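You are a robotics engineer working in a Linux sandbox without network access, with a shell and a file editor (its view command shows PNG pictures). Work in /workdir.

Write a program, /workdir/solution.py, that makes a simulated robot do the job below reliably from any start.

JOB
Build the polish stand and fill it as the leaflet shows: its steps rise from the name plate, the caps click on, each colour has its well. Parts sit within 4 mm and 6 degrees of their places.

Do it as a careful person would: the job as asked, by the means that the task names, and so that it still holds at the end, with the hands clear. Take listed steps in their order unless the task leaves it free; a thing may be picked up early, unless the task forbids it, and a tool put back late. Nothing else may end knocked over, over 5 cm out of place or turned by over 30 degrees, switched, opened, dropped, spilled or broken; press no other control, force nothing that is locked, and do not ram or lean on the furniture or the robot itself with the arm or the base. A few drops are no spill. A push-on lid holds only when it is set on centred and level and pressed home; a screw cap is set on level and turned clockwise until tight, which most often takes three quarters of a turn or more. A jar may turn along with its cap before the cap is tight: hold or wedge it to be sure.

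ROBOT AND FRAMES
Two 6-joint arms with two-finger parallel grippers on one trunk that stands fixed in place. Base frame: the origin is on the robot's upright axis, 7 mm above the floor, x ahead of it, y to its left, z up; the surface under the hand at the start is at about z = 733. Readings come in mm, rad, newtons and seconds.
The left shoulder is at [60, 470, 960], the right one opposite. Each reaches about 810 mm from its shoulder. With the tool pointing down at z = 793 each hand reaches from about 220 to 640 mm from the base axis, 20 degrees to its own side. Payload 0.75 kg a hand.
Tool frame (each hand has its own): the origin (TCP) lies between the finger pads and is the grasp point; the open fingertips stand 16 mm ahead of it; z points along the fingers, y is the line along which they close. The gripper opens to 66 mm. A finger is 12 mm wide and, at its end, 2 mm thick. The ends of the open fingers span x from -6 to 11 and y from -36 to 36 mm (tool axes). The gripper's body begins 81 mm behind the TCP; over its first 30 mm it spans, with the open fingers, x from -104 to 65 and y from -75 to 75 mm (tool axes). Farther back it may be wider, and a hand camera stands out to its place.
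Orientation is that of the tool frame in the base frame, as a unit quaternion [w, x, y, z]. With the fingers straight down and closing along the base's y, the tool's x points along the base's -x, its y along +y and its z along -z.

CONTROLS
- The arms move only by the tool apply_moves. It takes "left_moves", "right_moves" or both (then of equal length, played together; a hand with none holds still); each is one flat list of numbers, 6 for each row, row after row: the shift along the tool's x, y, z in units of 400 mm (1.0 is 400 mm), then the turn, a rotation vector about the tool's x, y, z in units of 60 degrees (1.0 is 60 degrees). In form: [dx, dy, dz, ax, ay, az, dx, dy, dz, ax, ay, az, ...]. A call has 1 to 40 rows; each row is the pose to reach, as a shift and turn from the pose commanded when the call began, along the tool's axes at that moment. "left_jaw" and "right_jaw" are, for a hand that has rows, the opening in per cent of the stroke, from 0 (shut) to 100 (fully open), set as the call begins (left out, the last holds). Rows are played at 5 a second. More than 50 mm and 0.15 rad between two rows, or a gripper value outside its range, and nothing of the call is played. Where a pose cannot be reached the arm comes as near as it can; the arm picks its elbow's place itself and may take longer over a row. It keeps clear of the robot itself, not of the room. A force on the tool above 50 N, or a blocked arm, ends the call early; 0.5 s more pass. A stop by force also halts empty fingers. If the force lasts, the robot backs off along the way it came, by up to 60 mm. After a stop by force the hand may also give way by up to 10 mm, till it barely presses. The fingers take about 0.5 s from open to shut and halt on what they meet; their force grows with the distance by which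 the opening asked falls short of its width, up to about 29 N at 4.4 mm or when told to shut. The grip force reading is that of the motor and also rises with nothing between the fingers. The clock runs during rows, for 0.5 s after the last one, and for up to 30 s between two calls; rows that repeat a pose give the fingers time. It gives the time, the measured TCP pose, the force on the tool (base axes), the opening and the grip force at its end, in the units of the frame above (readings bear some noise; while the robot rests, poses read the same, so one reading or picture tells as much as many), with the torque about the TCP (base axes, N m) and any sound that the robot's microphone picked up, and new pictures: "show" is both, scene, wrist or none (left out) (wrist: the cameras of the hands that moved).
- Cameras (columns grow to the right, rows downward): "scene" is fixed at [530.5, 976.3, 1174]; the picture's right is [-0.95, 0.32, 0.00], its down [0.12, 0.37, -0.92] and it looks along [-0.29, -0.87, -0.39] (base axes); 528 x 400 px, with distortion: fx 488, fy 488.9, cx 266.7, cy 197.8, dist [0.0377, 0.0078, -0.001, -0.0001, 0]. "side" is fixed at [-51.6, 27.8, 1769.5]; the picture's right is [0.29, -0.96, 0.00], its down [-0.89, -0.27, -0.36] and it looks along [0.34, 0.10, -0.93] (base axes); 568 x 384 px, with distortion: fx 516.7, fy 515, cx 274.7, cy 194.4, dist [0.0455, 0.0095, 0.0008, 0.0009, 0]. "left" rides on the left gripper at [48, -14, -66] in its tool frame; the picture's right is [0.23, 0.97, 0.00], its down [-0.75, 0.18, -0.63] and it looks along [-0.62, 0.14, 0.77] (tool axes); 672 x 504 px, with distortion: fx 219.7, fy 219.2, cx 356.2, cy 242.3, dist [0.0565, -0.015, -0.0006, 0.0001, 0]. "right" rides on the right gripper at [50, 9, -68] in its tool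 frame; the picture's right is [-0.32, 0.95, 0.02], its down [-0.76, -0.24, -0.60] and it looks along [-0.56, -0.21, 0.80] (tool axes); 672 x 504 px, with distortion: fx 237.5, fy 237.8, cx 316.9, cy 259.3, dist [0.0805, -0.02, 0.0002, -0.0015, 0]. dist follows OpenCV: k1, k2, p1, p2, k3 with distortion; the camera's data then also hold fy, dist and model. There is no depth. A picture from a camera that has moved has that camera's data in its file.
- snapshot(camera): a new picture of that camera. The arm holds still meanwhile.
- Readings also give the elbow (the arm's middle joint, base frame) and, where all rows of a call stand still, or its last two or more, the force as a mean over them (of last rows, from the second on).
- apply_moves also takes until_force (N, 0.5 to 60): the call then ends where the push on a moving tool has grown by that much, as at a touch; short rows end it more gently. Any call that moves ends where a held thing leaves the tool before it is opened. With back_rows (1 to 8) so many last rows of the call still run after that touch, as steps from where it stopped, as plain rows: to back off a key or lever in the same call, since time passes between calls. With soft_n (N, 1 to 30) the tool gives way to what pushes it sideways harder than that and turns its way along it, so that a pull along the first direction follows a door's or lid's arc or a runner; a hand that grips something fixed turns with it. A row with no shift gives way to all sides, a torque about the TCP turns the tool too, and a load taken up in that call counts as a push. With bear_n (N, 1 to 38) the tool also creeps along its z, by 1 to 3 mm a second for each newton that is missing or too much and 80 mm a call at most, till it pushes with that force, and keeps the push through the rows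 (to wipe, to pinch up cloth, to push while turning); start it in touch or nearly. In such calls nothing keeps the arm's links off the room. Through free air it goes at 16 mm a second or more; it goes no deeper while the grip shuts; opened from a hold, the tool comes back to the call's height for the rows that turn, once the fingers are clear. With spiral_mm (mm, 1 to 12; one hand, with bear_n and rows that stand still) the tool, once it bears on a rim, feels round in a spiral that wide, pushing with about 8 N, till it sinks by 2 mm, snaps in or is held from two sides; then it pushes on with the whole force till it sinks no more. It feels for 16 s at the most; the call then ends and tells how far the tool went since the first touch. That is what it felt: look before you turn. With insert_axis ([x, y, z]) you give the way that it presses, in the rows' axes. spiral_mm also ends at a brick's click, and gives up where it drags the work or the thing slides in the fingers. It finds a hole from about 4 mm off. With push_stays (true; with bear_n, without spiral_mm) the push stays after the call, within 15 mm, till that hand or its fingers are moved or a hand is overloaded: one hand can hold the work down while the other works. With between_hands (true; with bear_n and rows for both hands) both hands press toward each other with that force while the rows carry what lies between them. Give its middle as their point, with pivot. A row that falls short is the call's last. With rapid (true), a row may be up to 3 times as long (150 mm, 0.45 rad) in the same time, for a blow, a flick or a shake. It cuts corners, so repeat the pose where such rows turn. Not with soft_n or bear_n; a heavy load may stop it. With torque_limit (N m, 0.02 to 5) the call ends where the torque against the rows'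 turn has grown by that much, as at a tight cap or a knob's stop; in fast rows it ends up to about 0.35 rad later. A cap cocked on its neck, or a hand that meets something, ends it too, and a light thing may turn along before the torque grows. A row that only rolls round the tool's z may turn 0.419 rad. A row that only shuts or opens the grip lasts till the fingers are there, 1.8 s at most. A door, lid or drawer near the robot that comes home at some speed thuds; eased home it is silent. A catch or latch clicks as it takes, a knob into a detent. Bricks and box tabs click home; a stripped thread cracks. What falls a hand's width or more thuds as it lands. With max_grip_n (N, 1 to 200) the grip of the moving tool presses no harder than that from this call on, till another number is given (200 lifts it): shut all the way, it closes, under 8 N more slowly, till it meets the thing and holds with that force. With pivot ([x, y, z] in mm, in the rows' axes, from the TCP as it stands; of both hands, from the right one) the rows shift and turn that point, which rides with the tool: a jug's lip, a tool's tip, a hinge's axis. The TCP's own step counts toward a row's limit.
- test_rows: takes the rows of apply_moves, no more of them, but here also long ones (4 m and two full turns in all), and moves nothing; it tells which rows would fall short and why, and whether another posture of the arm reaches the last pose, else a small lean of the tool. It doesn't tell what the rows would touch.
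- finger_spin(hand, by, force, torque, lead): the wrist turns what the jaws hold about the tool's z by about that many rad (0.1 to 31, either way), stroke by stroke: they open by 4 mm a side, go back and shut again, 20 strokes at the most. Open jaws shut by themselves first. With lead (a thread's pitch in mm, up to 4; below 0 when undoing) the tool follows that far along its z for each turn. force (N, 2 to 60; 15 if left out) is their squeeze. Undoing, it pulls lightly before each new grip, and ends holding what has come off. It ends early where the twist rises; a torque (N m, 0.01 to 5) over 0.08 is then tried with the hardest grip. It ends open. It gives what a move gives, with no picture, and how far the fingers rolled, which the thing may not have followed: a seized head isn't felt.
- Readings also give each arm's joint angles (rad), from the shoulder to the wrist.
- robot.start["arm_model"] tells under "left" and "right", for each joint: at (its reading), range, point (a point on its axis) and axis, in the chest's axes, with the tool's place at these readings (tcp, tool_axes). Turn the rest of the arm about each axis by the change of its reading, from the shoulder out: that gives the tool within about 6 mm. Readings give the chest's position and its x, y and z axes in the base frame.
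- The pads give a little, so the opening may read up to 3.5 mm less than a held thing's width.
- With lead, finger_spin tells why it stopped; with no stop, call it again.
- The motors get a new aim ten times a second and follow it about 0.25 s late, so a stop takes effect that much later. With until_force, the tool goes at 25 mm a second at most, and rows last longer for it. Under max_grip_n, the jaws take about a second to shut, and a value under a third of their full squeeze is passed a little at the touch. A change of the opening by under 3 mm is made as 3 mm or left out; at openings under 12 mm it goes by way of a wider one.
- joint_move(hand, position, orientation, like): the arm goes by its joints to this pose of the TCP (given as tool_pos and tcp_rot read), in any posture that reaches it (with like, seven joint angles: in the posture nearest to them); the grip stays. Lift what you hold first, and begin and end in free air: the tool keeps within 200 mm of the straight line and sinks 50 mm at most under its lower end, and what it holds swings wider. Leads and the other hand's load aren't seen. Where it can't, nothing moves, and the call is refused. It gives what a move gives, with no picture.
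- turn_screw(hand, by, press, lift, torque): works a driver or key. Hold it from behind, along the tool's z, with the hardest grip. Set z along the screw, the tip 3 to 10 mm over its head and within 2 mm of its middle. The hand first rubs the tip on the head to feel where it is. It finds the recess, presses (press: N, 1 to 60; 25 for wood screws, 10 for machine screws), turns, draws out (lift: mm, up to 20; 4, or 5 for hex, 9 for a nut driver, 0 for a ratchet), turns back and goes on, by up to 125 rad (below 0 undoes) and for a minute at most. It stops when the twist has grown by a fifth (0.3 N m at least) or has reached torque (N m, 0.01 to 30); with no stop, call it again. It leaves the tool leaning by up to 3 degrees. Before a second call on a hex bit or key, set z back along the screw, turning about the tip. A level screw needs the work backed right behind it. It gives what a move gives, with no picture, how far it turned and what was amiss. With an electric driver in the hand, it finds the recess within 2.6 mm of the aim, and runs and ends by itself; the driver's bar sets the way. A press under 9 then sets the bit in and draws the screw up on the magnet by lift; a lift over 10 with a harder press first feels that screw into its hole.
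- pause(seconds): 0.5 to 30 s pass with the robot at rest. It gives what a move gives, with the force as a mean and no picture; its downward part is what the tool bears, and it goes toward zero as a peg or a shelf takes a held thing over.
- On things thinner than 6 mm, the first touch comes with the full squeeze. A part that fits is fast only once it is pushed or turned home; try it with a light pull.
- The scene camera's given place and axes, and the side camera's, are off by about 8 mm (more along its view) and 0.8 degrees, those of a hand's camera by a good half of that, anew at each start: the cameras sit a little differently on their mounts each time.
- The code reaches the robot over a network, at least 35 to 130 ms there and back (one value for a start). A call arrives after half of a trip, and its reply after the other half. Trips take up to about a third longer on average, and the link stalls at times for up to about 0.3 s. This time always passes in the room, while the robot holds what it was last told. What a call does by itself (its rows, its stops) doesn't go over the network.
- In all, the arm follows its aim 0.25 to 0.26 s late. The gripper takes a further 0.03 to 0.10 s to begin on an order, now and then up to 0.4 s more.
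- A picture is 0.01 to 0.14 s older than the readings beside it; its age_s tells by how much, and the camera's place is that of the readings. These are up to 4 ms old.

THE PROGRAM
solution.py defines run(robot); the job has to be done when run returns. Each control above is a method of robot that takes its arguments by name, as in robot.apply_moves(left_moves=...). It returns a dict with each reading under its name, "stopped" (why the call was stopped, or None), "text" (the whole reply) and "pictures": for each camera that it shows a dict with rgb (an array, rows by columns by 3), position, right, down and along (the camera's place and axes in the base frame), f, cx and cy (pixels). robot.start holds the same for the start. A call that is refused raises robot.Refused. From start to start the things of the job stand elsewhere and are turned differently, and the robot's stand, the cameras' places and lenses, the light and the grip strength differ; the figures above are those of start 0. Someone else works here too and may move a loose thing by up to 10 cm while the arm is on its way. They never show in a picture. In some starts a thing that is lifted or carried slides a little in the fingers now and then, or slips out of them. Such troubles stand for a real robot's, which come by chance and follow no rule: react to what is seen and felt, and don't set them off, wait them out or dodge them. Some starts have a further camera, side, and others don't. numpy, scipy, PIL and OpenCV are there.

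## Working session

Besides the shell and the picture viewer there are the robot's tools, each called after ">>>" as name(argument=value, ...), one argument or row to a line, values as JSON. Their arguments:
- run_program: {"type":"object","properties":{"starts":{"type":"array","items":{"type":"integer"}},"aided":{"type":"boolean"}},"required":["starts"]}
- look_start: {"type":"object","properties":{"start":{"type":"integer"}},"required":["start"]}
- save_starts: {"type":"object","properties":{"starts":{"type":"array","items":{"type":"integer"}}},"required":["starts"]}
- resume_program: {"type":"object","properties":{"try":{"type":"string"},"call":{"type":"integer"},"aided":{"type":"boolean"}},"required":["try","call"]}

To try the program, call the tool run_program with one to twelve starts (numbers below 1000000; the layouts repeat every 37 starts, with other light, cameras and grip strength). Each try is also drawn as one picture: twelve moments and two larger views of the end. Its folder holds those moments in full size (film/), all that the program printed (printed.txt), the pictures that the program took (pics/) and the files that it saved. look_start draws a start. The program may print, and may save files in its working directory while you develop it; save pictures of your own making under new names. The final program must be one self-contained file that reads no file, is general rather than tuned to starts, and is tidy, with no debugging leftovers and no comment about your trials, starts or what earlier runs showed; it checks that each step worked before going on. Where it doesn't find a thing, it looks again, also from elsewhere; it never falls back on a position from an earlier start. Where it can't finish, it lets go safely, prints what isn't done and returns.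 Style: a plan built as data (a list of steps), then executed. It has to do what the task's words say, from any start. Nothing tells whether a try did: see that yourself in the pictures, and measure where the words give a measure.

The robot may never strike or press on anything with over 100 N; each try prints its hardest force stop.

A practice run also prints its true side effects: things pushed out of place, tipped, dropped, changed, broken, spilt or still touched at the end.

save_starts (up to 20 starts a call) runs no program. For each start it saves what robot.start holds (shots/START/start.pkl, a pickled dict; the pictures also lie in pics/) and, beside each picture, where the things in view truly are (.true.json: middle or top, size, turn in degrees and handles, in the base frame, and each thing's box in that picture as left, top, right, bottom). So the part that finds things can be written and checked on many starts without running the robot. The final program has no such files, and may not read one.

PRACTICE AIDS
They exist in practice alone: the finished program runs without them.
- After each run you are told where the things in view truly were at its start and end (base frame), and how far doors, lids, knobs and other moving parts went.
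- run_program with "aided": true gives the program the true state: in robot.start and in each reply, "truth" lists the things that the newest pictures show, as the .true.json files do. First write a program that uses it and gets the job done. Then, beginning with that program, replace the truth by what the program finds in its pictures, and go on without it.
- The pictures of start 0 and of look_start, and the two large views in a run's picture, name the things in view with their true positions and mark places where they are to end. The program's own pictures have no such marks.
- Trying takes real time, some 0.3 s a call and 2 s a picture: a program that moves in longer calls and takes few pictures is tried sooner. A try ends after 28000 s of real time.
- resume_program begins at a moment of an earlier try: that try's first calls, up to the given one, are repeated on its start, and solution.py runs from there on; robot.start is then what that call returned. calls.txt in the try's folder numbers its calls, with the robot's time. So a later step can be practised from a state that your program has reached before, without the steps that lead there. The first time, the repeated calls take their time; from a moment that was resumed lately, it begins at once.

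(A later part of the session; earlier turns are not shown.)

```bash
cd /workdir && wc -l src/* && cat src/55_scene*
```

```text
    20 src/00_header.py
   111 src/10_geometry.py
    58 src/20_linkage.py
    46 src/25_shapes.py
   130 src/27_parts.py
   198 src/30_views.py
   121 src/32_fit.py
   271 src/34_find.py
    48 src/36_chart.py
   161 src/40_arm.py
   193 src/50_plan.py
   166 src/55_scene.py
   278 src/60_worker.py
   223 src/70_job.py
  2024 total
# ---------------------------------------------------------------- what is known of the table

class Seat:
    """Where a part belongs on the base, how deep it sinks once it meets its bearer, and its well on the chart."""

    def __init__(self, name, kind, point, entry, bearer=None, well=None):
        self.name, self.kind, self.point = name, kind, np.array(point, float)
        self.entry, self.bearer, self.well = entry, bearer, well


ROWS = ("bottom", "middle", "top")
FLANKS = (("right", -SPAN), ("left", SPAN))
COLUMNS = (("left", WELL_PITCH), ("middle", 0), ("right", -WELL_PITCH))
SIDE_SEATS = [Seat(f"{flank} side", SIDE, (0, y, BASE.height - TAB), TAB) for flank, y in FLANKS]
SHELF_SEATS = [Seat(f"{ROWS[k]} shelf", SHELF, ((k - 1) * STEP, 0, BASE.height - TAB + TREADS[k]), PEG)
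               for k in range(3)]
CAP_SEATS = [Seat(f"{flank} cap of the {shelf.name}", CAP, shelf.point + (0, y, SHELF.height),
                  PEG - SHELF.height, shelf) for shelf in SHELF_SEATS for flank, y in FLANKS]
BOTTLE_SEATS = [Seat(f"{column} bottle of the {shelf.name}", BOTTLE, shelf.point + (0, y, WELL_FLOOR),
                     SHELF.height - WELL_FLOOR, shelf, 3 * row + k)
                for row, shelf in enumerate(SHELF_SEATS[::-1]) for k, (column, y) in enumerate(COLUMNS)]
SEATS = SIDE_SEATS + SHELF_SEATS + CAP_SEATS + BOTTLE_SEATS

RESTING = (4, 4, 0.8, 0.01, 0.01, 0.08)
SETTLING = (3, 3, 3, 0.05, 0.05, 0.05)
SLIDING = (3, 3, 0.7, 0.002, 0.002, 0.02)
STEADY = (0.8, 0.8, 0.4, 0.002, 0.002, 0.006)
CLOSE = 330


class Scene:
    """The base with its surroundings, the parts, and which of them are in their seats."""

    def __init__(self, base, mat, leaflet):
        self.base, self.mat, self.leaflet, self.level = base, mat, leaflet, base.pose
        self.table = Part(TABLE, mat.pose, mat.scale)
        self.fixtures = [base, leaflet, Part(RACK, mat.pose, mat.scale), Part(TRUNK, np.eye(4))]
        self.parts, self.seated = [], {}

    def others(self, *parts):
        """All that stands on the table and the mat, but for these parts."""
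        return [other for other in self.fixtures + self.parts if other not in parts]

    def obstacles(self, *parts):
        return self.others(*parts) + [self.table, self.mat]

    def all(self, kind):
        return [part for part in self.parts if part.kind is kind]

    def loose(self, *kinds):
        return [part for kind in kinds for part in self.all(kind) if part not in self.seated.values()]

    def missing(self, kind):
        return sum(seat.kind is kind for seat in SEATS) - len(self.all(kind))

    def pose_of(self, seat):
        if seat.bearer in self.seated:
            return self.seated[seat.bearer].pose @ frame((seat.point - seat.bearer.point) * self.base.scale)
        return self.base.pose @ frame(seat.point * self.base.scale)

    def stand(self, seats):
        """The base and the parts of some seats as one thing. Filled holes and marble on marble do not show."""
        pieces = [piece.shifted(0) for piece in BASE.pieces]
        pieces += [piece.shifted(seat.point) for seat in seats for piece in seat.kind.pieces]
        for piece in pieces:
            filled = piece.look == "dark" and not apart(self.base.point(piece.middle + 4 * Z), self.parts, 1)
            piece.look = None if filled else {"plain": None, "bamboo": "plain"}.get(piece.look, piece.look)
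        return Part(Kind("stand", pieces), self.base.pose, self.base.scale)

    def still_to_come(self):
        return [Part(seat.kind, self.pose_of(seat), self.base.scale) for seat in SEATS if seat not in self.seated]

    def move_stand(self, pose):
        self.base.pose = pose
        for seat, part in self.seated.items():
            part.pose = pose @ frame(seat.point * self.base.scale)

    def track_stand(self, views):
        """The stand slides easily: see where it is now. Tells whether it was found."""
        slid = inverse(self.level) @ self.base.pose
        seats = [seat for seat in self.seated if not seat.kind.round]
        stand = self.stand(seats).at(self.level @ frame(origin(slid) * [1, 1, 0]) @ turn("z", heading(slid[:3, 0])))
        others = self.others(self.base, *(self.seated[seat] for seat in seats))
        found = fit(stand, views, SLIDING, (4, 2), others=others)
        if found.support < 0.5 and found.seen >= 50:
            farther = fit(stand, views, np.multiply(SLIDING, 3), (12, 6, 3, 2), others=others)
            found = farther if farther.support > found.support + 0.1 else found
        print("    stand", between(self.base.pose, found.pose) * DEG, "%.2f" % found.support, found.seen)  #dev
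        if found.support > 0.33 and found.seen > 20:
            self.move_stand(found.pose)
        return found.support > 0.33 or found.seen < 50

    def refit(self, part, views, play, reaches=(4, 2), enough=0.3):
        """Bring a part's pose up to date; tells whether the part is there."""
        found = fit(part, views, play, reaches, others=self.others(part))
        if len(views) == 1 or found.support < 0.4 and found.seen or norm(between(part.pose, found.pose)[:3]) > 3: print("    refit", part.kind.name, between(part.pose, found.pose) * DEG, "%.2f" % found.support, found.seen)  #dev
        if found.support > 0.3:
            part.pose = found.pose
        return found.support > enough or found.seen < 12

    def forget_moved(self, views):
        """Forget the parts that are not where they were. Those that others pin down are taken on trust."""
        def pinned(seat):
            return (any(other.kind is SHELF for other in self.seated) if seat.kind is SIDE
                    else sum(other.bearer is seat for other in self.seated) > 1)

        trusted = [part for seat, part in self.seated.items() if pinned(seat)]
        self.parts = [part for part in self.parts if part in trusted or self.refit(
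            part, nearest_views(views, part.middle, 5, CLOSE), RESTING, enough=0.3 - 0.1 * (part in self.seated.values()))]
        self.seated = {seat: part for seat, part in self.seated.items()
                       if part in self.parts and part.sits_at(self.pose_of(seat), 6, 0.15)}

    def look_in_seats(self, views):
        """Missing parts may be sitting in a seat; a shelf may have either end beside or on top of its peg."""
        ends = combinations((0, -12, 12, 28), [0], (0, PEG))
        askew = [swing(frame((left + right) / 2), Y, 2 * SPAN * Y + left - right) for left in ends for right in ends]
        for seat in SEATS[len(SIDE_SEATS):] if self.seated else ():
            if self.missing(seat.kind) and seat not in self.seated and (not seat.bearer or seat.bearer in self.seated):
                poses = self.pose_of(seat) @ (askew if seat.kind is SHELF else askew[:1])
                found = best_fit([Part(seat.kind, pose, self.base.scale) for pose in poses], views, self.others(),
                                 *((FREE, 10) if seat.kind is SHELF else (SETTLING, 4)))
                if min(found.support, found.backing[-1]) > 0.42 and well_seen(found) and apart(found.middle, self.all(seat.kind)):
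                    self.parts.append(found)

    def update(self, views):
        """Bring all that some pictures show up to date, and look for the parts that are missing."""
        if not self.track_stand(nearest_views(views, self.base.middle, 5)):
            base = find_base(views)
            if base:
                self.move_stand(base.pose @ turn("z", np.pi * (base.pose[:3, 0] @ self.base.pose[:3, 0] < 0)))
        self.forget_moved(views)
        self.look_in_seats(views)
        for cap in self.loose(CAP):
            if len(nearest_views(views, cap.middle, within=CLOSE)) > 2:
                with_hole_found(cap, views, self.others(cap))
        for kind in (SHELF, BOTTLE, SIDE, CAP):
            self.parts += find_parts(kind, self.missing(kind), views, self.mat, self.others())
        for bottle in self.all(BOTTLE):
            if np.isnan(bottle.tint[0]):
                bottle.tint = bottle_tint(views, bottle, self.others(bottle))

    def rests(self, part, coming=()):
        """Free poses on the mat or the bare base where a part can be put down, with their costs."""
        kind, scale = part.kind, part.scale
        if kind.round:
            lying = frame((-kind.height / 2 * scale, 0, kind.pieces[0].radius * scale)) @ turn("y", np.pi / 2)
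            stances = np.r_[[np.eye(4)], turn("z", np.arange(8) * np.pi / 4) @ lying]
        else:
            stances = turn("z", np.arange(12 // len(kind.spins)) * np.pi / 6)
        grounds = [(self.mat, combinations(np.arange(-140, 90, 20), np.arange(-300, 301, 20), [0]))]
        if kind is SIDE:
            grounds.append((self.base, combinations([0], [-40, -20, 0, 20, 40], [BASE.height])))
        body, found = kind.box * scale, []
        for ground, places in grounds:
            poses = (ground.pose @ frame(places * scale))[:, None] @ stances
            points = carry(poses, body if kind.round else body[body[:, 2] < 30])
            top = ground.kind.pieces[0]
            rim = (top.half - abs(ground.local(points) - top.middle))[..., :2].min((2, 3))
            room = np.minimum(clearance(points, self.others(part, ground) + list(coming), 40).min(2), 2 * rim + 8)
            for stance in range(len(stances)):
                taken = []
                for k in np.argsort(-room[:, stance], kind="stable"):
                    if room[k, stance] > 10 and all(norm(places[k] - other) > top.half[1] / 5 for other in taken):
                        taken.append(places[k])
                        found.append((poses[k, stance], 4 / room[k, stance] + norm(places[k]) / 2000))
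        return found
```

```bash
cd /workdir && cat src/60_worker.py src/70_job.py
```

```text
# ---------------------------------------------------------------- handling parts

IN_JAWS = (2, 0.4, 2, 0.005, 0.05, 0.01)
SLIPS = [(0, 0), (8, 0), (16, 0), (2, 0.16), (2, -0.16), (4, 0.3), (4, -0.3)]
RISER_ROOM = 4
DEAR = 5
LIFTS = (0, 45, 100, 170)
PRESSES = (8, 13, 18, 23, 27, 30, 33, 36, 40)


class Hands:
    """Both arms, one at work at a time, and the scene that they work in."""

    def __init__(self, robot):
        self.arms = [Arm(robot, name) for name in ("left", "right")]
        self.scene, self.spot, self.misses, self.clicked = None, None, [], set()

    def route(self, part, goals, rests, coming=(), ignoring=()):
        """The best route for a part; spare grips are tried where the usual ones serve badly."""
        terms = part, goals, rests, self.arms, self.scene.obstacles(part, *ignoring), self.misses, coming
        route = plan_route(*terms)
        return route if route.cost < DEAR or part.kind not in SPARE_GRIPS else plan_route(*terms, spares=10)

    def way(self, arm, goal, opening):
        """Joint angles that lead up, across and down to a pose: a short way that keeps well clear of things."""
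        body = hand_points(opening, arm.mount)[::2]
        if arm.load:
            body = np.r_[body, arm.load.at(arm.held).point(arm.load.kind.box)]
        start, best, least = arm.tool, None, np.inf
        for rise, fall in sorted(combinations(LIFTS, LIFTS), key=sum):
            up, down = arm.path(start, raised(start, rise)), arm.path(goal, raised(goal, fall))[::-1]
            path = np.r_[up, np.linspace(up[-1], down[0], 40), down]
            links = arm.linkage.links(path)
            points = np.concatenate([carry(links[-1], body), carry(links[2], FOREARM)], 1)
            strides = norm(np.diff(points[:, ::9], axis=0), axis=2).max(1)
            if strides.sum() < least:
                room = clearance(points[1:], self.scene.obstacles(arm.load)).min(1)
                cost = strides @ np.exp((ROOMY - room) / 5)
                if cost < least:
                    best, least = path, cost
        return best

    def travel(self, arm, goal, **options):
        for other in self.arms:
            if other is not arm and goal is not arm.park and not other.parked:
                self.travel(other, other.park)
        if arm.astray:
            arm.regain()
        opening = max(arm.opening, options.get("opening", 0))
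        if clearance(carry(arm.tool, hand_points(opening, arm.mount)), self.scene.obstacles(arm.load)).min() < 8:
            arm.line(backed(arm.tool, 40), pace=8)
        arm.follow(self.way(arm, goal, opening), **options)
        if norm(origin(arm.tool) - origin(goal)) > 20:
            arm.astray = True
            raise Trouble(f"the {arm.name} arm was held up")

    def look_from(self, tools, arms=None):
        """Take a picture from the easiest of some tool poses, or from above them; gives none or one view."""
        lifts = np.repeat([0, 30, 60], len(tools))
        choice = easiest(arms or self.arms, raised(np.concatenate([tools] * 3), lifts - ROOMY), STROKE,
                         self.scene.obstacles(), lifts / 60)
        with suppress(Trouble):
            if choice:
                self.travel(choice[0], raised(choice[1], ROOMY), opening=STROKE, look=True)
                return [choice[0].view]
        return []

    def look_about(self, point, distance=150):
        """Pictures of a point from all the sides that can be reached."""
        return [view for yaw in range(-150, 180, 60) for view in self.look_from(np.concatenate(
            [pointing(point, yaw, tilt, np.arange(0, 360, 45)) @ frame(-distance * Z) for tilt in (30, 45)]))]

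    def refit_load(self, arm):
        """See how the part sits in the fingers; it may have slid down or swung."""
        part, tool = arm.load, arm.view.tool
        pads = tool @ frame(FINGERTIPS - 8 * Z)
        if part.kind is CAP:
            fits = [fit(part.at(tool @ arm.held), [arm.view], np.multiply(IN_JAWS, 0.4), (2.5, 1.5), pads)]
        else:
            poses = [backed(pads, -slide) @ turn("y", angle) @ inverse(pads) @ tool @ arm.held for slide, angle in SLIPS]
            fits = [fit(part.at(pose), [arm.view], IN_JAWS, (6, 3, 1.5), pads) for pose in poses]
        found = max(fits, key=lambda guess: (guess.support + 0.08 * (guess is fits[0])) * guess.seen / (guess.seen + 8))
        if found is not fits[0]: print("    SLID", np.array([100 * guess.support for guess in fits]).round())  #dev
        if not found.sits_at(tool @ arm.held, 2.5, 0.03):
            found = fit(found, [arm.view], IN_JAWS, (6, 3, 1.5), pads)
        print("    load", between(arm.held, inverse(tool) @ found.pose) * DEG, "%.2f" % found.support, found.seen)  #dev
        part.pose, arm.held = found.pose, inverse(tool) @ found.pose
        rec(arm, "load", found, arm.held)  #dev

    def take(self, part, hop):
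        arm, grip, part.pose, self.spot = hop.arm, hop.grip, hop.start, part.middle
        hold = grip.pose(part.scale, askew=True)
        rise = part.point(part.kind.corners)[:, 2].max() - part.point(grip.point)[2]
        self.travel(arm, backed(part.pose @ hold, rise + 32), opening=grip.opening(part.scale), look=True)
        for height in (rise + 12, 7):
            if not self.scene.refit(part, [arm.view], RESTING, (6, 2)):
                raise Trouble(f"the {part.kind.name} is not where it was")
            arm.line(backed(part.pose @ hold, height), pace=8, look=height > rise + 10)
        arm.line(part.pose @ hold, pace=3)
        self.misses.append(part.pose @ hold)
        if norm(between(arm.tool, part.pose @ hold)[:3]) > 5.5:
            raise Trouble(f"the fingers did not get round the {part.kind.name}")
        arm.stay(3, opening=0)
        print("    closed", arm.opening, between(part.pose @ hold, arm.tool) * DEG)  #dev
        if not -5.5 < arm.opening - grip.width * part.scale < 2.5 + 20 * abs(grip.skew):
            arm.stay(2, opening=grip.opening(part.scale))
            raise Trouble(f"the fingers missed the {part.kind.name}")
        held = inverse(arm.tool) @ part.pose @ frame(grip.point * part.scale)
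        held = swing(held, held[:3, :3] @ grip.turned[:3, 1], Y)
        held[1, 3] = 0
        arm.load, arm.grip, arm.held, arm.source = part, grip, held @ frame(-grip.point * part.scale), part.pose
        rec(arm, "took", part, arm.held)  #dev
        self.lift(arm)
        self.misses.pop()

    def lift(self, arm):
        """Lift the held part; a side is eased out of its slot, where it could wedge."""
        start = arm.tool
        for stir in (0.5, 1, 2, 3) if arm.load.kind is SIDE else ():
            arm.ease()
            arm.line(raised(frame(origin(arm.tool), start[:3, :3]), 14), pace=1, stir=stir)
            print("    lift", between(start, arm.tool) * DEG, arm.force)  #dev
            if arm.tool[2, 3] > start[2, 3] + 10:
                break
        arm.line(raised(start, 30), pace=8)

    def release(self, arm, expected):
        """Let go and draw back. Tells whether the part is seen near where it is expected or was let go."""
        part, self.spot = arm.load, origin(arm.tool)
        part.pose = arm.tool @ arm.held
        arm.ease()
        arm.load = None
        arm.stay(2, opening=arm.grip.opening(part.scale), look=True)
        views = [arm.view]
        rise = part.point(part.kind.corners)[:, 2].max() - carry(arm.tool, FINGERTIPS)[2]
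        arm.line(backed(arm.tool, rise + 22), pace=10, look=True)
        found = max((fit(guess, views + [arm.view], SETTLING, (4, 2), others=self.scene.others(part))
                     for guess in (part.at(expected), part)), key=lambda guess: guess.support)
        print("    let go", between(expected, part.pose) * DEG, "seen", between(expected, found.pose) * DEG, "%.2f" % found.support, found.seen)  #dev
        part.pose = found.pose
        rec(arm, "left", found, expected)  #dev
        return found.support > 0.3

    def set_down(self, arm, pose):
        part = arm.load
        self.travel(arm, raised(pose, 25) @ inverse(arm.held), look=True)
        self.refit_load(arm)
        for height, pace in ((6, 6), (-1.5, 2)):
            arm.line(raised(pose, height) @ inverse(arm.held), pace=pace)
        if not self.release(arm, pose):
            raise Trouble(f"the {part.kind.name} did not stay where it was put")

    def sight(self, arm, seat):
        """The seat's pose as the newest picture shows it."""
        if arm.load:
            self.refit_load(arm)
        if not self.scene.track_stand([arm.view]):
            raise Trouble("the stand is not where it was")
        if seat.bearer:
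            self.scene.refit(self.scene.seated[seat.bearer], [arm.view], STEADY, (2,))
        return self.scene.pose_of(seat)

    def insert(self, arm, seat, pose):
        """Lower the held part into its seat, stirring more each time that it is held up at the entry."""
        def over(height):
            shy = scene.base.pose[:3, 0] * RISER_ROOM * (part.kind is SHELF and height > entry + 2)
            return frame(height * Z - shy) @ pose @ inverse(arm.held)

        def way_left():
            return arm.tool[2, 3] - over(0)[2, 3]

        part, scene = arm.load, self.scene
        spin, entry = inverse(scene.pose_of(seat)) @ pose, seat.entry * part.scale
        inside = 0.55 * entry - 2.3
        self.travel(arm, over(entry + 25), look=True)
        pose, self.spot = self.sight(arm, seat) @ spin, origin(pose)
        for stir in (1, 1.5, 2, 2.5, 3):
            arm.line(over(entry + 8), pace=6, look=True)
            pose = self.sight(arm, seat) @ spin
            if part.kind is SHELF:
                arm.line(over(entry + 4), pace=3)
            arm.line(over(entry + 2), pace=3)
            print("    above", between(pose, arm.tool @ arm.held) * DEG)  #dev
            arm.line(over(inside), pace=0.4, stir=stir)
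            print("    in %.1f" % inside, between(pose, arm.tool @ arm.held) * DEG, arm.force)  #dev
            if way_left() < inside + 3:
                break
            arm.line(raised(arm.tool, entry + 16 - way_left()), pace=6)
        else:
            raise Trouble(f"the {part.kind.name} does not go in")
        for pace, stir in ((1.5, 0.5), (0.3, 2.5), (0.3, 4)) if part.kind is not CAP else ():
            arm.line(raised(arm.tool, -way_left() - 2) if stir < 1 else over(-1), pace=pace, stir=stir)
            if way_left() < 2.5:
                break
            print("    jam", between(pose, arm.tool @ arm.held) * DEG, arm.force)  #dev
        seen = self.release(arm, pose)
        scene.track_stand([arm.view])
        if not (seen and part.sits_at(scene.pose_of(seat), 4, 0.09)):
            raise Trouble(f"the {part.kind.name} does not sit right")

    def has_clicked(self, seat):
        """A snap means that the cap nearest to the hand went home, a pop that it came off."""
        for arm in self.arms:
            for sound, place in arm.sounds:
                nearest = min(CAP_SEATS, key=lambda other: norm(origin(self.scene.pose_of(other)) - place))
                if "snap" in sound:
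                    self.clicked.add(nearest)
                elif "pop" in sound:
                    self.clicked.discard(nearest)
            arm.sounds = []
        return seat in self.clicked

    def press_home(self, seat):
        """Press a cap with the shut fingertips, harder and harder, till it snaps."""
        if self.has_clicked(seat):
            return
        cap = self.scene.seated[seat]
        top, self.spot = Z * (CAP.height + 2) * cap.scale, cap.middle
        stances = combinations([np.degrees(heading(cap.middle - arm.linkage.shoulder)) for arm in self.arms],
                               (0, 10, 20, 30, 40), range(0, 360, 30))
        turns = pointing((0, 0, 0), *stances.T)
        corners = carry(turns, FINGERTIPS + combinations((-6, 6), (-2, 2), [0]))
        low = np.exp(-2 * (corners[..., 2:] - corners[..., 2:].min(1, keepdims=True)))
        point = origin(self.scene.pose_of(seat)) + top
        choice = easiest(self.arms, frame(point - (corners * low).sum(1) / low.sum(1)) @ turns, 0,
                         self.scene.obstacles(cap), 4 * awkward(stances[:, 1]) + 4 * turns[:, 2, 1] ** 2)
        if not choice:
            raise Trouble("the cap is out of reach")
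        arm, tool = choice
        self.travel(arm, raised(tool, 22), opening=0, look=True)
        tool = frame(origin(self.sight(arm, seat)) + top - point) @ tool
        for _ in range(3):
            arm.line(raised(tool, 10), pace=6)
            arm.line(raised(tool, 1), pace=3)
            if norm(between(tool, arm.tool)[:2]) < 1.3:
                break
        print(arm.robot.n, "   press", arm.name, tool[:3, 2], between(tool, arm.tool) * DEG)  #dev
        aim, touch = tool, carry(arm.tool, FINGERTIPS)
        for force in PRESSES:
            drift = carry(arm.tool, FINGERTIPS) - touch
            if self.has_clicked(seat) or drift[2] < -9:
                break
            aim = frame(drift * [-0.5, -0.5, 0]) @ aim
            arm.push(aim, force)
            print("    push", force, carry(arm.tool, FINGERTIPS) - carry(tool, FINGERTIPS), arm.force)  #dev
        arm.ease()
        arm.line(raised(arm.tool, 20), pace=5)
        if not self.has_clicked(seat):
            raise Trouble("the cap did not click")

    def carry_out(self, route, seat=None):
        """Make a route's first carry; tells whether that was its last."""
        hop, last = route.hops[0], len(route.hops) == 1
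        print(hop.arm.robot.n, "HOP", desc(route.part), "%.1f" % route.cost, " | ".join(map(hd, route.hops)))  #dev
        self.take(route.part, hop)
        if last and seat:
            self.insert(hop.arm, seat, hop.end)
        else:
            self.set_down(hop.arm, hop.end)
        return last

    def free_hands(self):
        """Put down whatever is held, at a free place near by."""
        for arm in self.arms:
            part = arm.load
            if part:
                arm.stay(2)
                if arm.opening < arm.grip.width * part.scale / 3:
                    arm.load, self.spot = None, origin(arm.tool) * [1, 1, 0] + Z * self.scene.base.middle[2]
                    self.scene.parts.remove(part)
                    continue
                poses, costs = map(np.array, zip(*self.scene.rests(part) or [(arm.source, 0)]))
                tools = (poses[:, None] @ part.kind.spins[::3]).reshape(-1, 4, 4) @ inverse(arm.held)
                costs = np.repeat(costs, len(tools) // len(poses)) + norm(between(arm.tool, tools)[:, 3:5], axis=1)
                near = np.argsort(costs + strain(arm, tools))[:60]
                choice = easiest([arm], tools[near], arm.grip.opening(part.scale), self.scene.obstacles(part),
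                                 costs[near])
                self.set_down(arm, (choice[1] if choice else tools[near[0]]) @ arm.held)
# ---------------------------------------------------------------- the steps of the job

# Where the left hand looks round from (x, y, z, yaw, tilt, spin); the right one mirrors it.
SURVEY = [(370, 470, 940, 90, 45, 0), (480, 390, 950, -80, -10, 155), (460, 540, 940, -20, 40, 150),
          (260, 200, 970, -90, 25, -100), (420, 150, 960, -130, 40, -115), (270, -80, 950, -95, 10, -90),
          (360, 140, 940, -105, -25, -45), (220, 380, 950, 50, 40, 130), (240, 420, 990, 10, 40, 100),
          (470, -20, 1010, -50, 40, 130), (470, -50, 930, -10, 45, -180), (480, 170, 960, 15, 35, -145),
          (480, 320, 950, 20, 25, -150), (480, 400, 1010, -45, 20, 110), (470, 460, 950, 75, -35, -175),
          (360, 620, 1010, 25, 40, 95), (440, 620, 940, 25, -25, 65), (260, 620, 1010, 120, 5, 135)]


class Worker(Hands):
    """Does the steps. Each one checks its own result and raises Trouble where that is amiss."""

    def __init__(self, robot):
        super().__init__(robot)
        self.calibration = Calibration(self.arms)
        self.random = np.random.default_rng(0)
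        self.views, self.chart, self.done, self.rounds = [], None, set(), 0

    def survey_poses(self, arm):
        """The poses to look round from; from the second round on they are varied."""
        change = self.random.uniform((-30, -40, 0, -15, -8, -20), (0, 40, 20, 15, 8, 20), (len(SURVEY), 6))
        rows = (SURVEY + change * (self.rounds > 0)) * ([1, arm.outward] * 3)
        return pointing(rows[:, :3], *rows.T[3:])

    def get_bearings(self):
        """Look round, calibrate the arms by what they see, and find the base and the leaflet."""
        for arm in self.arms:
            arm.regain()
            arm.line(raised(arm.tool, arm.park[2, 3] - arm.tool[2, 3]))
            arm.sweep(arm.park)
        for arm in self.arms:
            for pose in self.survey_poses(arm):
                arm.sweep(pose, look=True)
                self.views.append(arm.view)
                self.calibration.add(arm.view)
            arm.sweep(arm.park)
            arm.white = white_of(self.views[-len(SURVEY):])
        self.rounds += 1
        self.calibration.solve([0.08, 0.04, 0.02, 0.01, 0.005, 0.003, 0.002, 0.002, 0.002])
        base = find_base(self.views)
        if not base:
            raise Trouble("the base is not to be seen")
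        mat = Part(MAT, base.pose @ turn("z", np.pi * (base.pose[0, 0] < 0)), base.scale)
        leaflet = find_leaflet(self.calibration, mat.lowest)
        if not leaflet:
            raise Trouble("the leaflet is not to be seen")
        self.scene = Scene(with_plate_found(base.at(mat.pose), self.views), mat, leaflet)
        self.scene.fixtures += find_parts(BASIN, 1, self.views, mat, [base])
        self.calibration = None

    def take_stock(self):
        """Look where the hands last were, and all round if parts are still missing then."""
        self.free_hands()
        views, self.views = self.views or self.look_about(self.spot), []
        self.scene.update(views)
        if any(self.scene.missing(seat.kind) for seat in SEATS):
            views += [view for arm in self.arms for pose in self.survey_poses(arm)
                      for view in self.look_from(pose @ turn("z", np.radians([0, -25, 25])), [arm])]
            self.scene.update(views)
        self.clicked = {seat for seat in self.scene.seated if self.has_clicked(seat)}
        self.done = {step for step in self.done if not step.seat or step.seat in (
            self.clicked if step.action is Worker.press_home else self.scene.seated)}
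        print(self.arms[0].robot.n, "STOCK", len(views), [self.scene.missing(k) for k in GRIPS]); self.last_views = views; dump_state(self, f"state_{self.arms[0].robot.n}.pkl"); self.last_views = None  #dev

    def route_aside(self, part, coming, ignoring=()):
        """The route to a place where the part stands upright and will be easy to take."""
        rests, goals = self.scene.rests(part, coming), []
        for pose, cost in rests:
            if pose[2, 2] > 0.9:
                reach = min(norm((origin(pose) - arm.linkage.shoulder)[:2]) for arm in self.arms)
                goals.append((pose, cost + max(reach - 540, 0) / 60))
        return self.route(part, goals, rests, coming, ignoring)

    def put_aside(self, part, coming):
        """Tells whether the part could be moved."""
        for _ in range(4):
            route = self.route_aside(part, coming)
            if not route.hops or self.carry_out(route):
                return bool(route.hops)
        raise Trouble(f"the {part.kind.name} cannot be set upright")

    def make_room(self, route):
        """Put aside one loose part that is in the way of a route's first or last grip; tells whether there was one."""
        scene, part = self.scene, route.part
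        for hop, pose in [(hop, hop.start) for hop in route.hops[:1]] + [(hop, hop.end) for hop in route.hops[-1:]]:
            hand = carry(pose @ hop.grip.pose(part.scale, pose is hop.start),
                         hand_points(hop.grip.opening(part.scale), hop.arm.mount))
            gaps = {other: other.distance(hand).min() for other in scene.loose(*GRIPS) if other is not part}
            zone = Part(ZONE, frame(np.r_[hand[:, :2].mean(0), scene.mat.pose[2, 3]]))
            for other in sorted(gaps, key=gaps.get):
                if gaps[other] < 8 and self.put_aside(other, scene.still_to_come() + [zone]):
                    return True
        return False

    def misplaced(self, part, coming):
        """Whether a part is a fallen bottle, or lies where the coming parts would touch it or cut it off."""
        now, later = (plan_route(part, [(part.levelled(), 0)], [], self.arms,
                                 self.scene.obstacles(*self.scene.parts) + more).cost for more in ([], coming))
        return (part.kind is BOTTLE and part.up[2] < 0.9 or later >= max(now + 1, 4)
                or clearance(part.point(part.kind.box), coming).min() < 12)

    def lay_out(self):
        coming = self.scene.still_to_come()
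        waiting = [part for part in self.scene.loose(BOTTLE, CAP, SHELF) if self.misplaced(part, coming)]
        waiting.sort(key=lambda part: self.route_aside(part, coming).cost)
        for part in waiting:
            for _ in range(4):
                if self.put_aside(part, coming):
                    break
                print("   stuck", desc(part))  #dev
                if not self.make_room(self.route_aside(part, coming, self.scene.loose(*GRIPS))):
                    break

    def read_chart(self):
        leaflet = self.scene.leaflet
        chart = leaflet.pose @ frame(np.r_[CHART, 0])
        facing = np.degrees(heading(-leaflet.up))
        views = [view for aside in (-25, 0, 25) for view in self.look_from(np.concatenate(
            [pointing(origin(chart), facing + aside, tilt, np.arange(0, 360, 45)) @ frame(-distance * Z)
             for tilt in (35, 50) for distance in (110, 160)]))]
        found = fit(leaflet, views, (3, 3, 0.5, 0, 0, 0.01), axes=chart, others=self.scene.parts)
        self.chart = chart_tints(views, found, self.scene.parts)
        print("   chart", len(views), "%.2f" % found.support, between(leaflet.pose, found.pose) * DEG); self.chart_view = views[:1]  #dev
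        if found.support < 0.3 or np.isnan(self.chart[:, 0]).sum() > 1:
            raise Trouble("the chart cannot be read")

    def candidates(self, seat):
        loose = self.scene.loose(seat.kind)
        if seat.kind is BOTTLE:
            bottles = self.scene.all(BOTTLE)
            number = match_tints(self.chart, np.array([bottle.tint for bottle in bottles])).get(seat.well)
            loose = [bottle for k, bottle in enumerate(bottles) if k == number and bottle in loose]
        if not loose:
            raise Trouble("it is not to be found")
        return loose

    def route_to_seat(self, parts, pose, ignoring=()):
        routes = [self.route(part, [(pose, 0)], self.scene.rests(part), ignoring=ignoring) for part in parts]
        return min(routes, key=lambda route: route.cost)

    def install(self, seat):
        scene = self.scene
        for _ in range(8):
            parts, pose = self.candidates(seat), scene.pose_of(seat)
            for part in parts:
                if part.sits_at(pose, 4, 0.09):
                    scene.seated[seat] = part
                    return scene.move_stand(scene.base.pose)
            body = parts[0].at(pose).point(seat.kind.box)
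            in_way = [other for other in scene.loose(*GRIPS) if other.distance(body).min() < 2]
            parts = [part for part in parts if part in in_way] or parts
            if any(self.put_aside(other, scene.still_to_come()) for other in in_way if other not in parts):
                continue
            route = self.route_to_seat(parts, pose)
            if route.cost >= DEAR:
                unhindered = self.route_to_seat(parts, pose, scene.loose(*GRIPS))
                if unhindered.cost < route.cost - 2.5 and self.make_room(unhindered):
                    continue
            if not route.hops:
                break
            self.carry_out(route, seat)
        raise Trouble("there is no way to get it there")

    def inspect(self):
        """Look the finished stand over; what is amiss counts as not done."""
        self.spot = self.scene.base.point(70 * Z)
        self.take_stock()

    def withdraw(self):
        if self.scene:
            self.free_hands()
            for arm in self.arms:
                if not arm.parked:
                    self.travel(arm, arm.park, opening=STROKE)


Step = namedtuple("Step", "name action seat", defaults=[None])
STOCK = Step("find the parts", Worker.take_stock)
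PLAN = [
    Step("find the base and the leaflet", Worker.get_bearings),
    STOCK,
    Step("lay the parts out", Worker.lay_out),
    Step("read the chart", Worker.read_chart),
    *[Step(f"fit the {seat.name}", Worker.install, seat) for seat in SIDE_SEATS + SHELF_SEATS],
    *[Step(f"{verb} the {seat.name}", action, seat) for seat in CAP_SEATS
      for verb, action in (("put on", Worker.install), ("click on", Worker.press_home))],
    *[Step(f"put in the {seat.name}", Worker.install, seat) for seat in BOTTLE_SEATS],
    Step("look the stand over", Worker.inspect),
]
MOST_TRIES = 6


def attempt(robot, name, action, *arguments):
    try:
        action(*arguments)
        return True
    except (Trouble, robot.Refused) as trouble:
        print(robot.n, "TROUBLE", end=" ")  #dev
        print(f"{name}: {trouble}")
        return False


def run(robot):
    worker, tries = Worker(robot), Counter()
    robot.worker = worker  #dev
    while steps := [step for step in PLAN if step not in worker.done]:
        step = steps[0]
        tries[step] += 1
        if tries[step] > MOST_TRIES:
            break
        print(robot.n, "STEP", step.name, "cpu %.0f" % time.process_time())  #dev
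        if attempt(robot, step.name, step.action, worker, *[step.seat] * bool(step.seat)):
            worker.done.add(step)
            tries.pop(STOCK, None)
        else:
            worker.done.discard(STOCK)
    for _ in range(3):
        if attempt(robot, "withdraw", worker.withdraw):
            break
    for step in steps:
        print("not done:", step.name)
```

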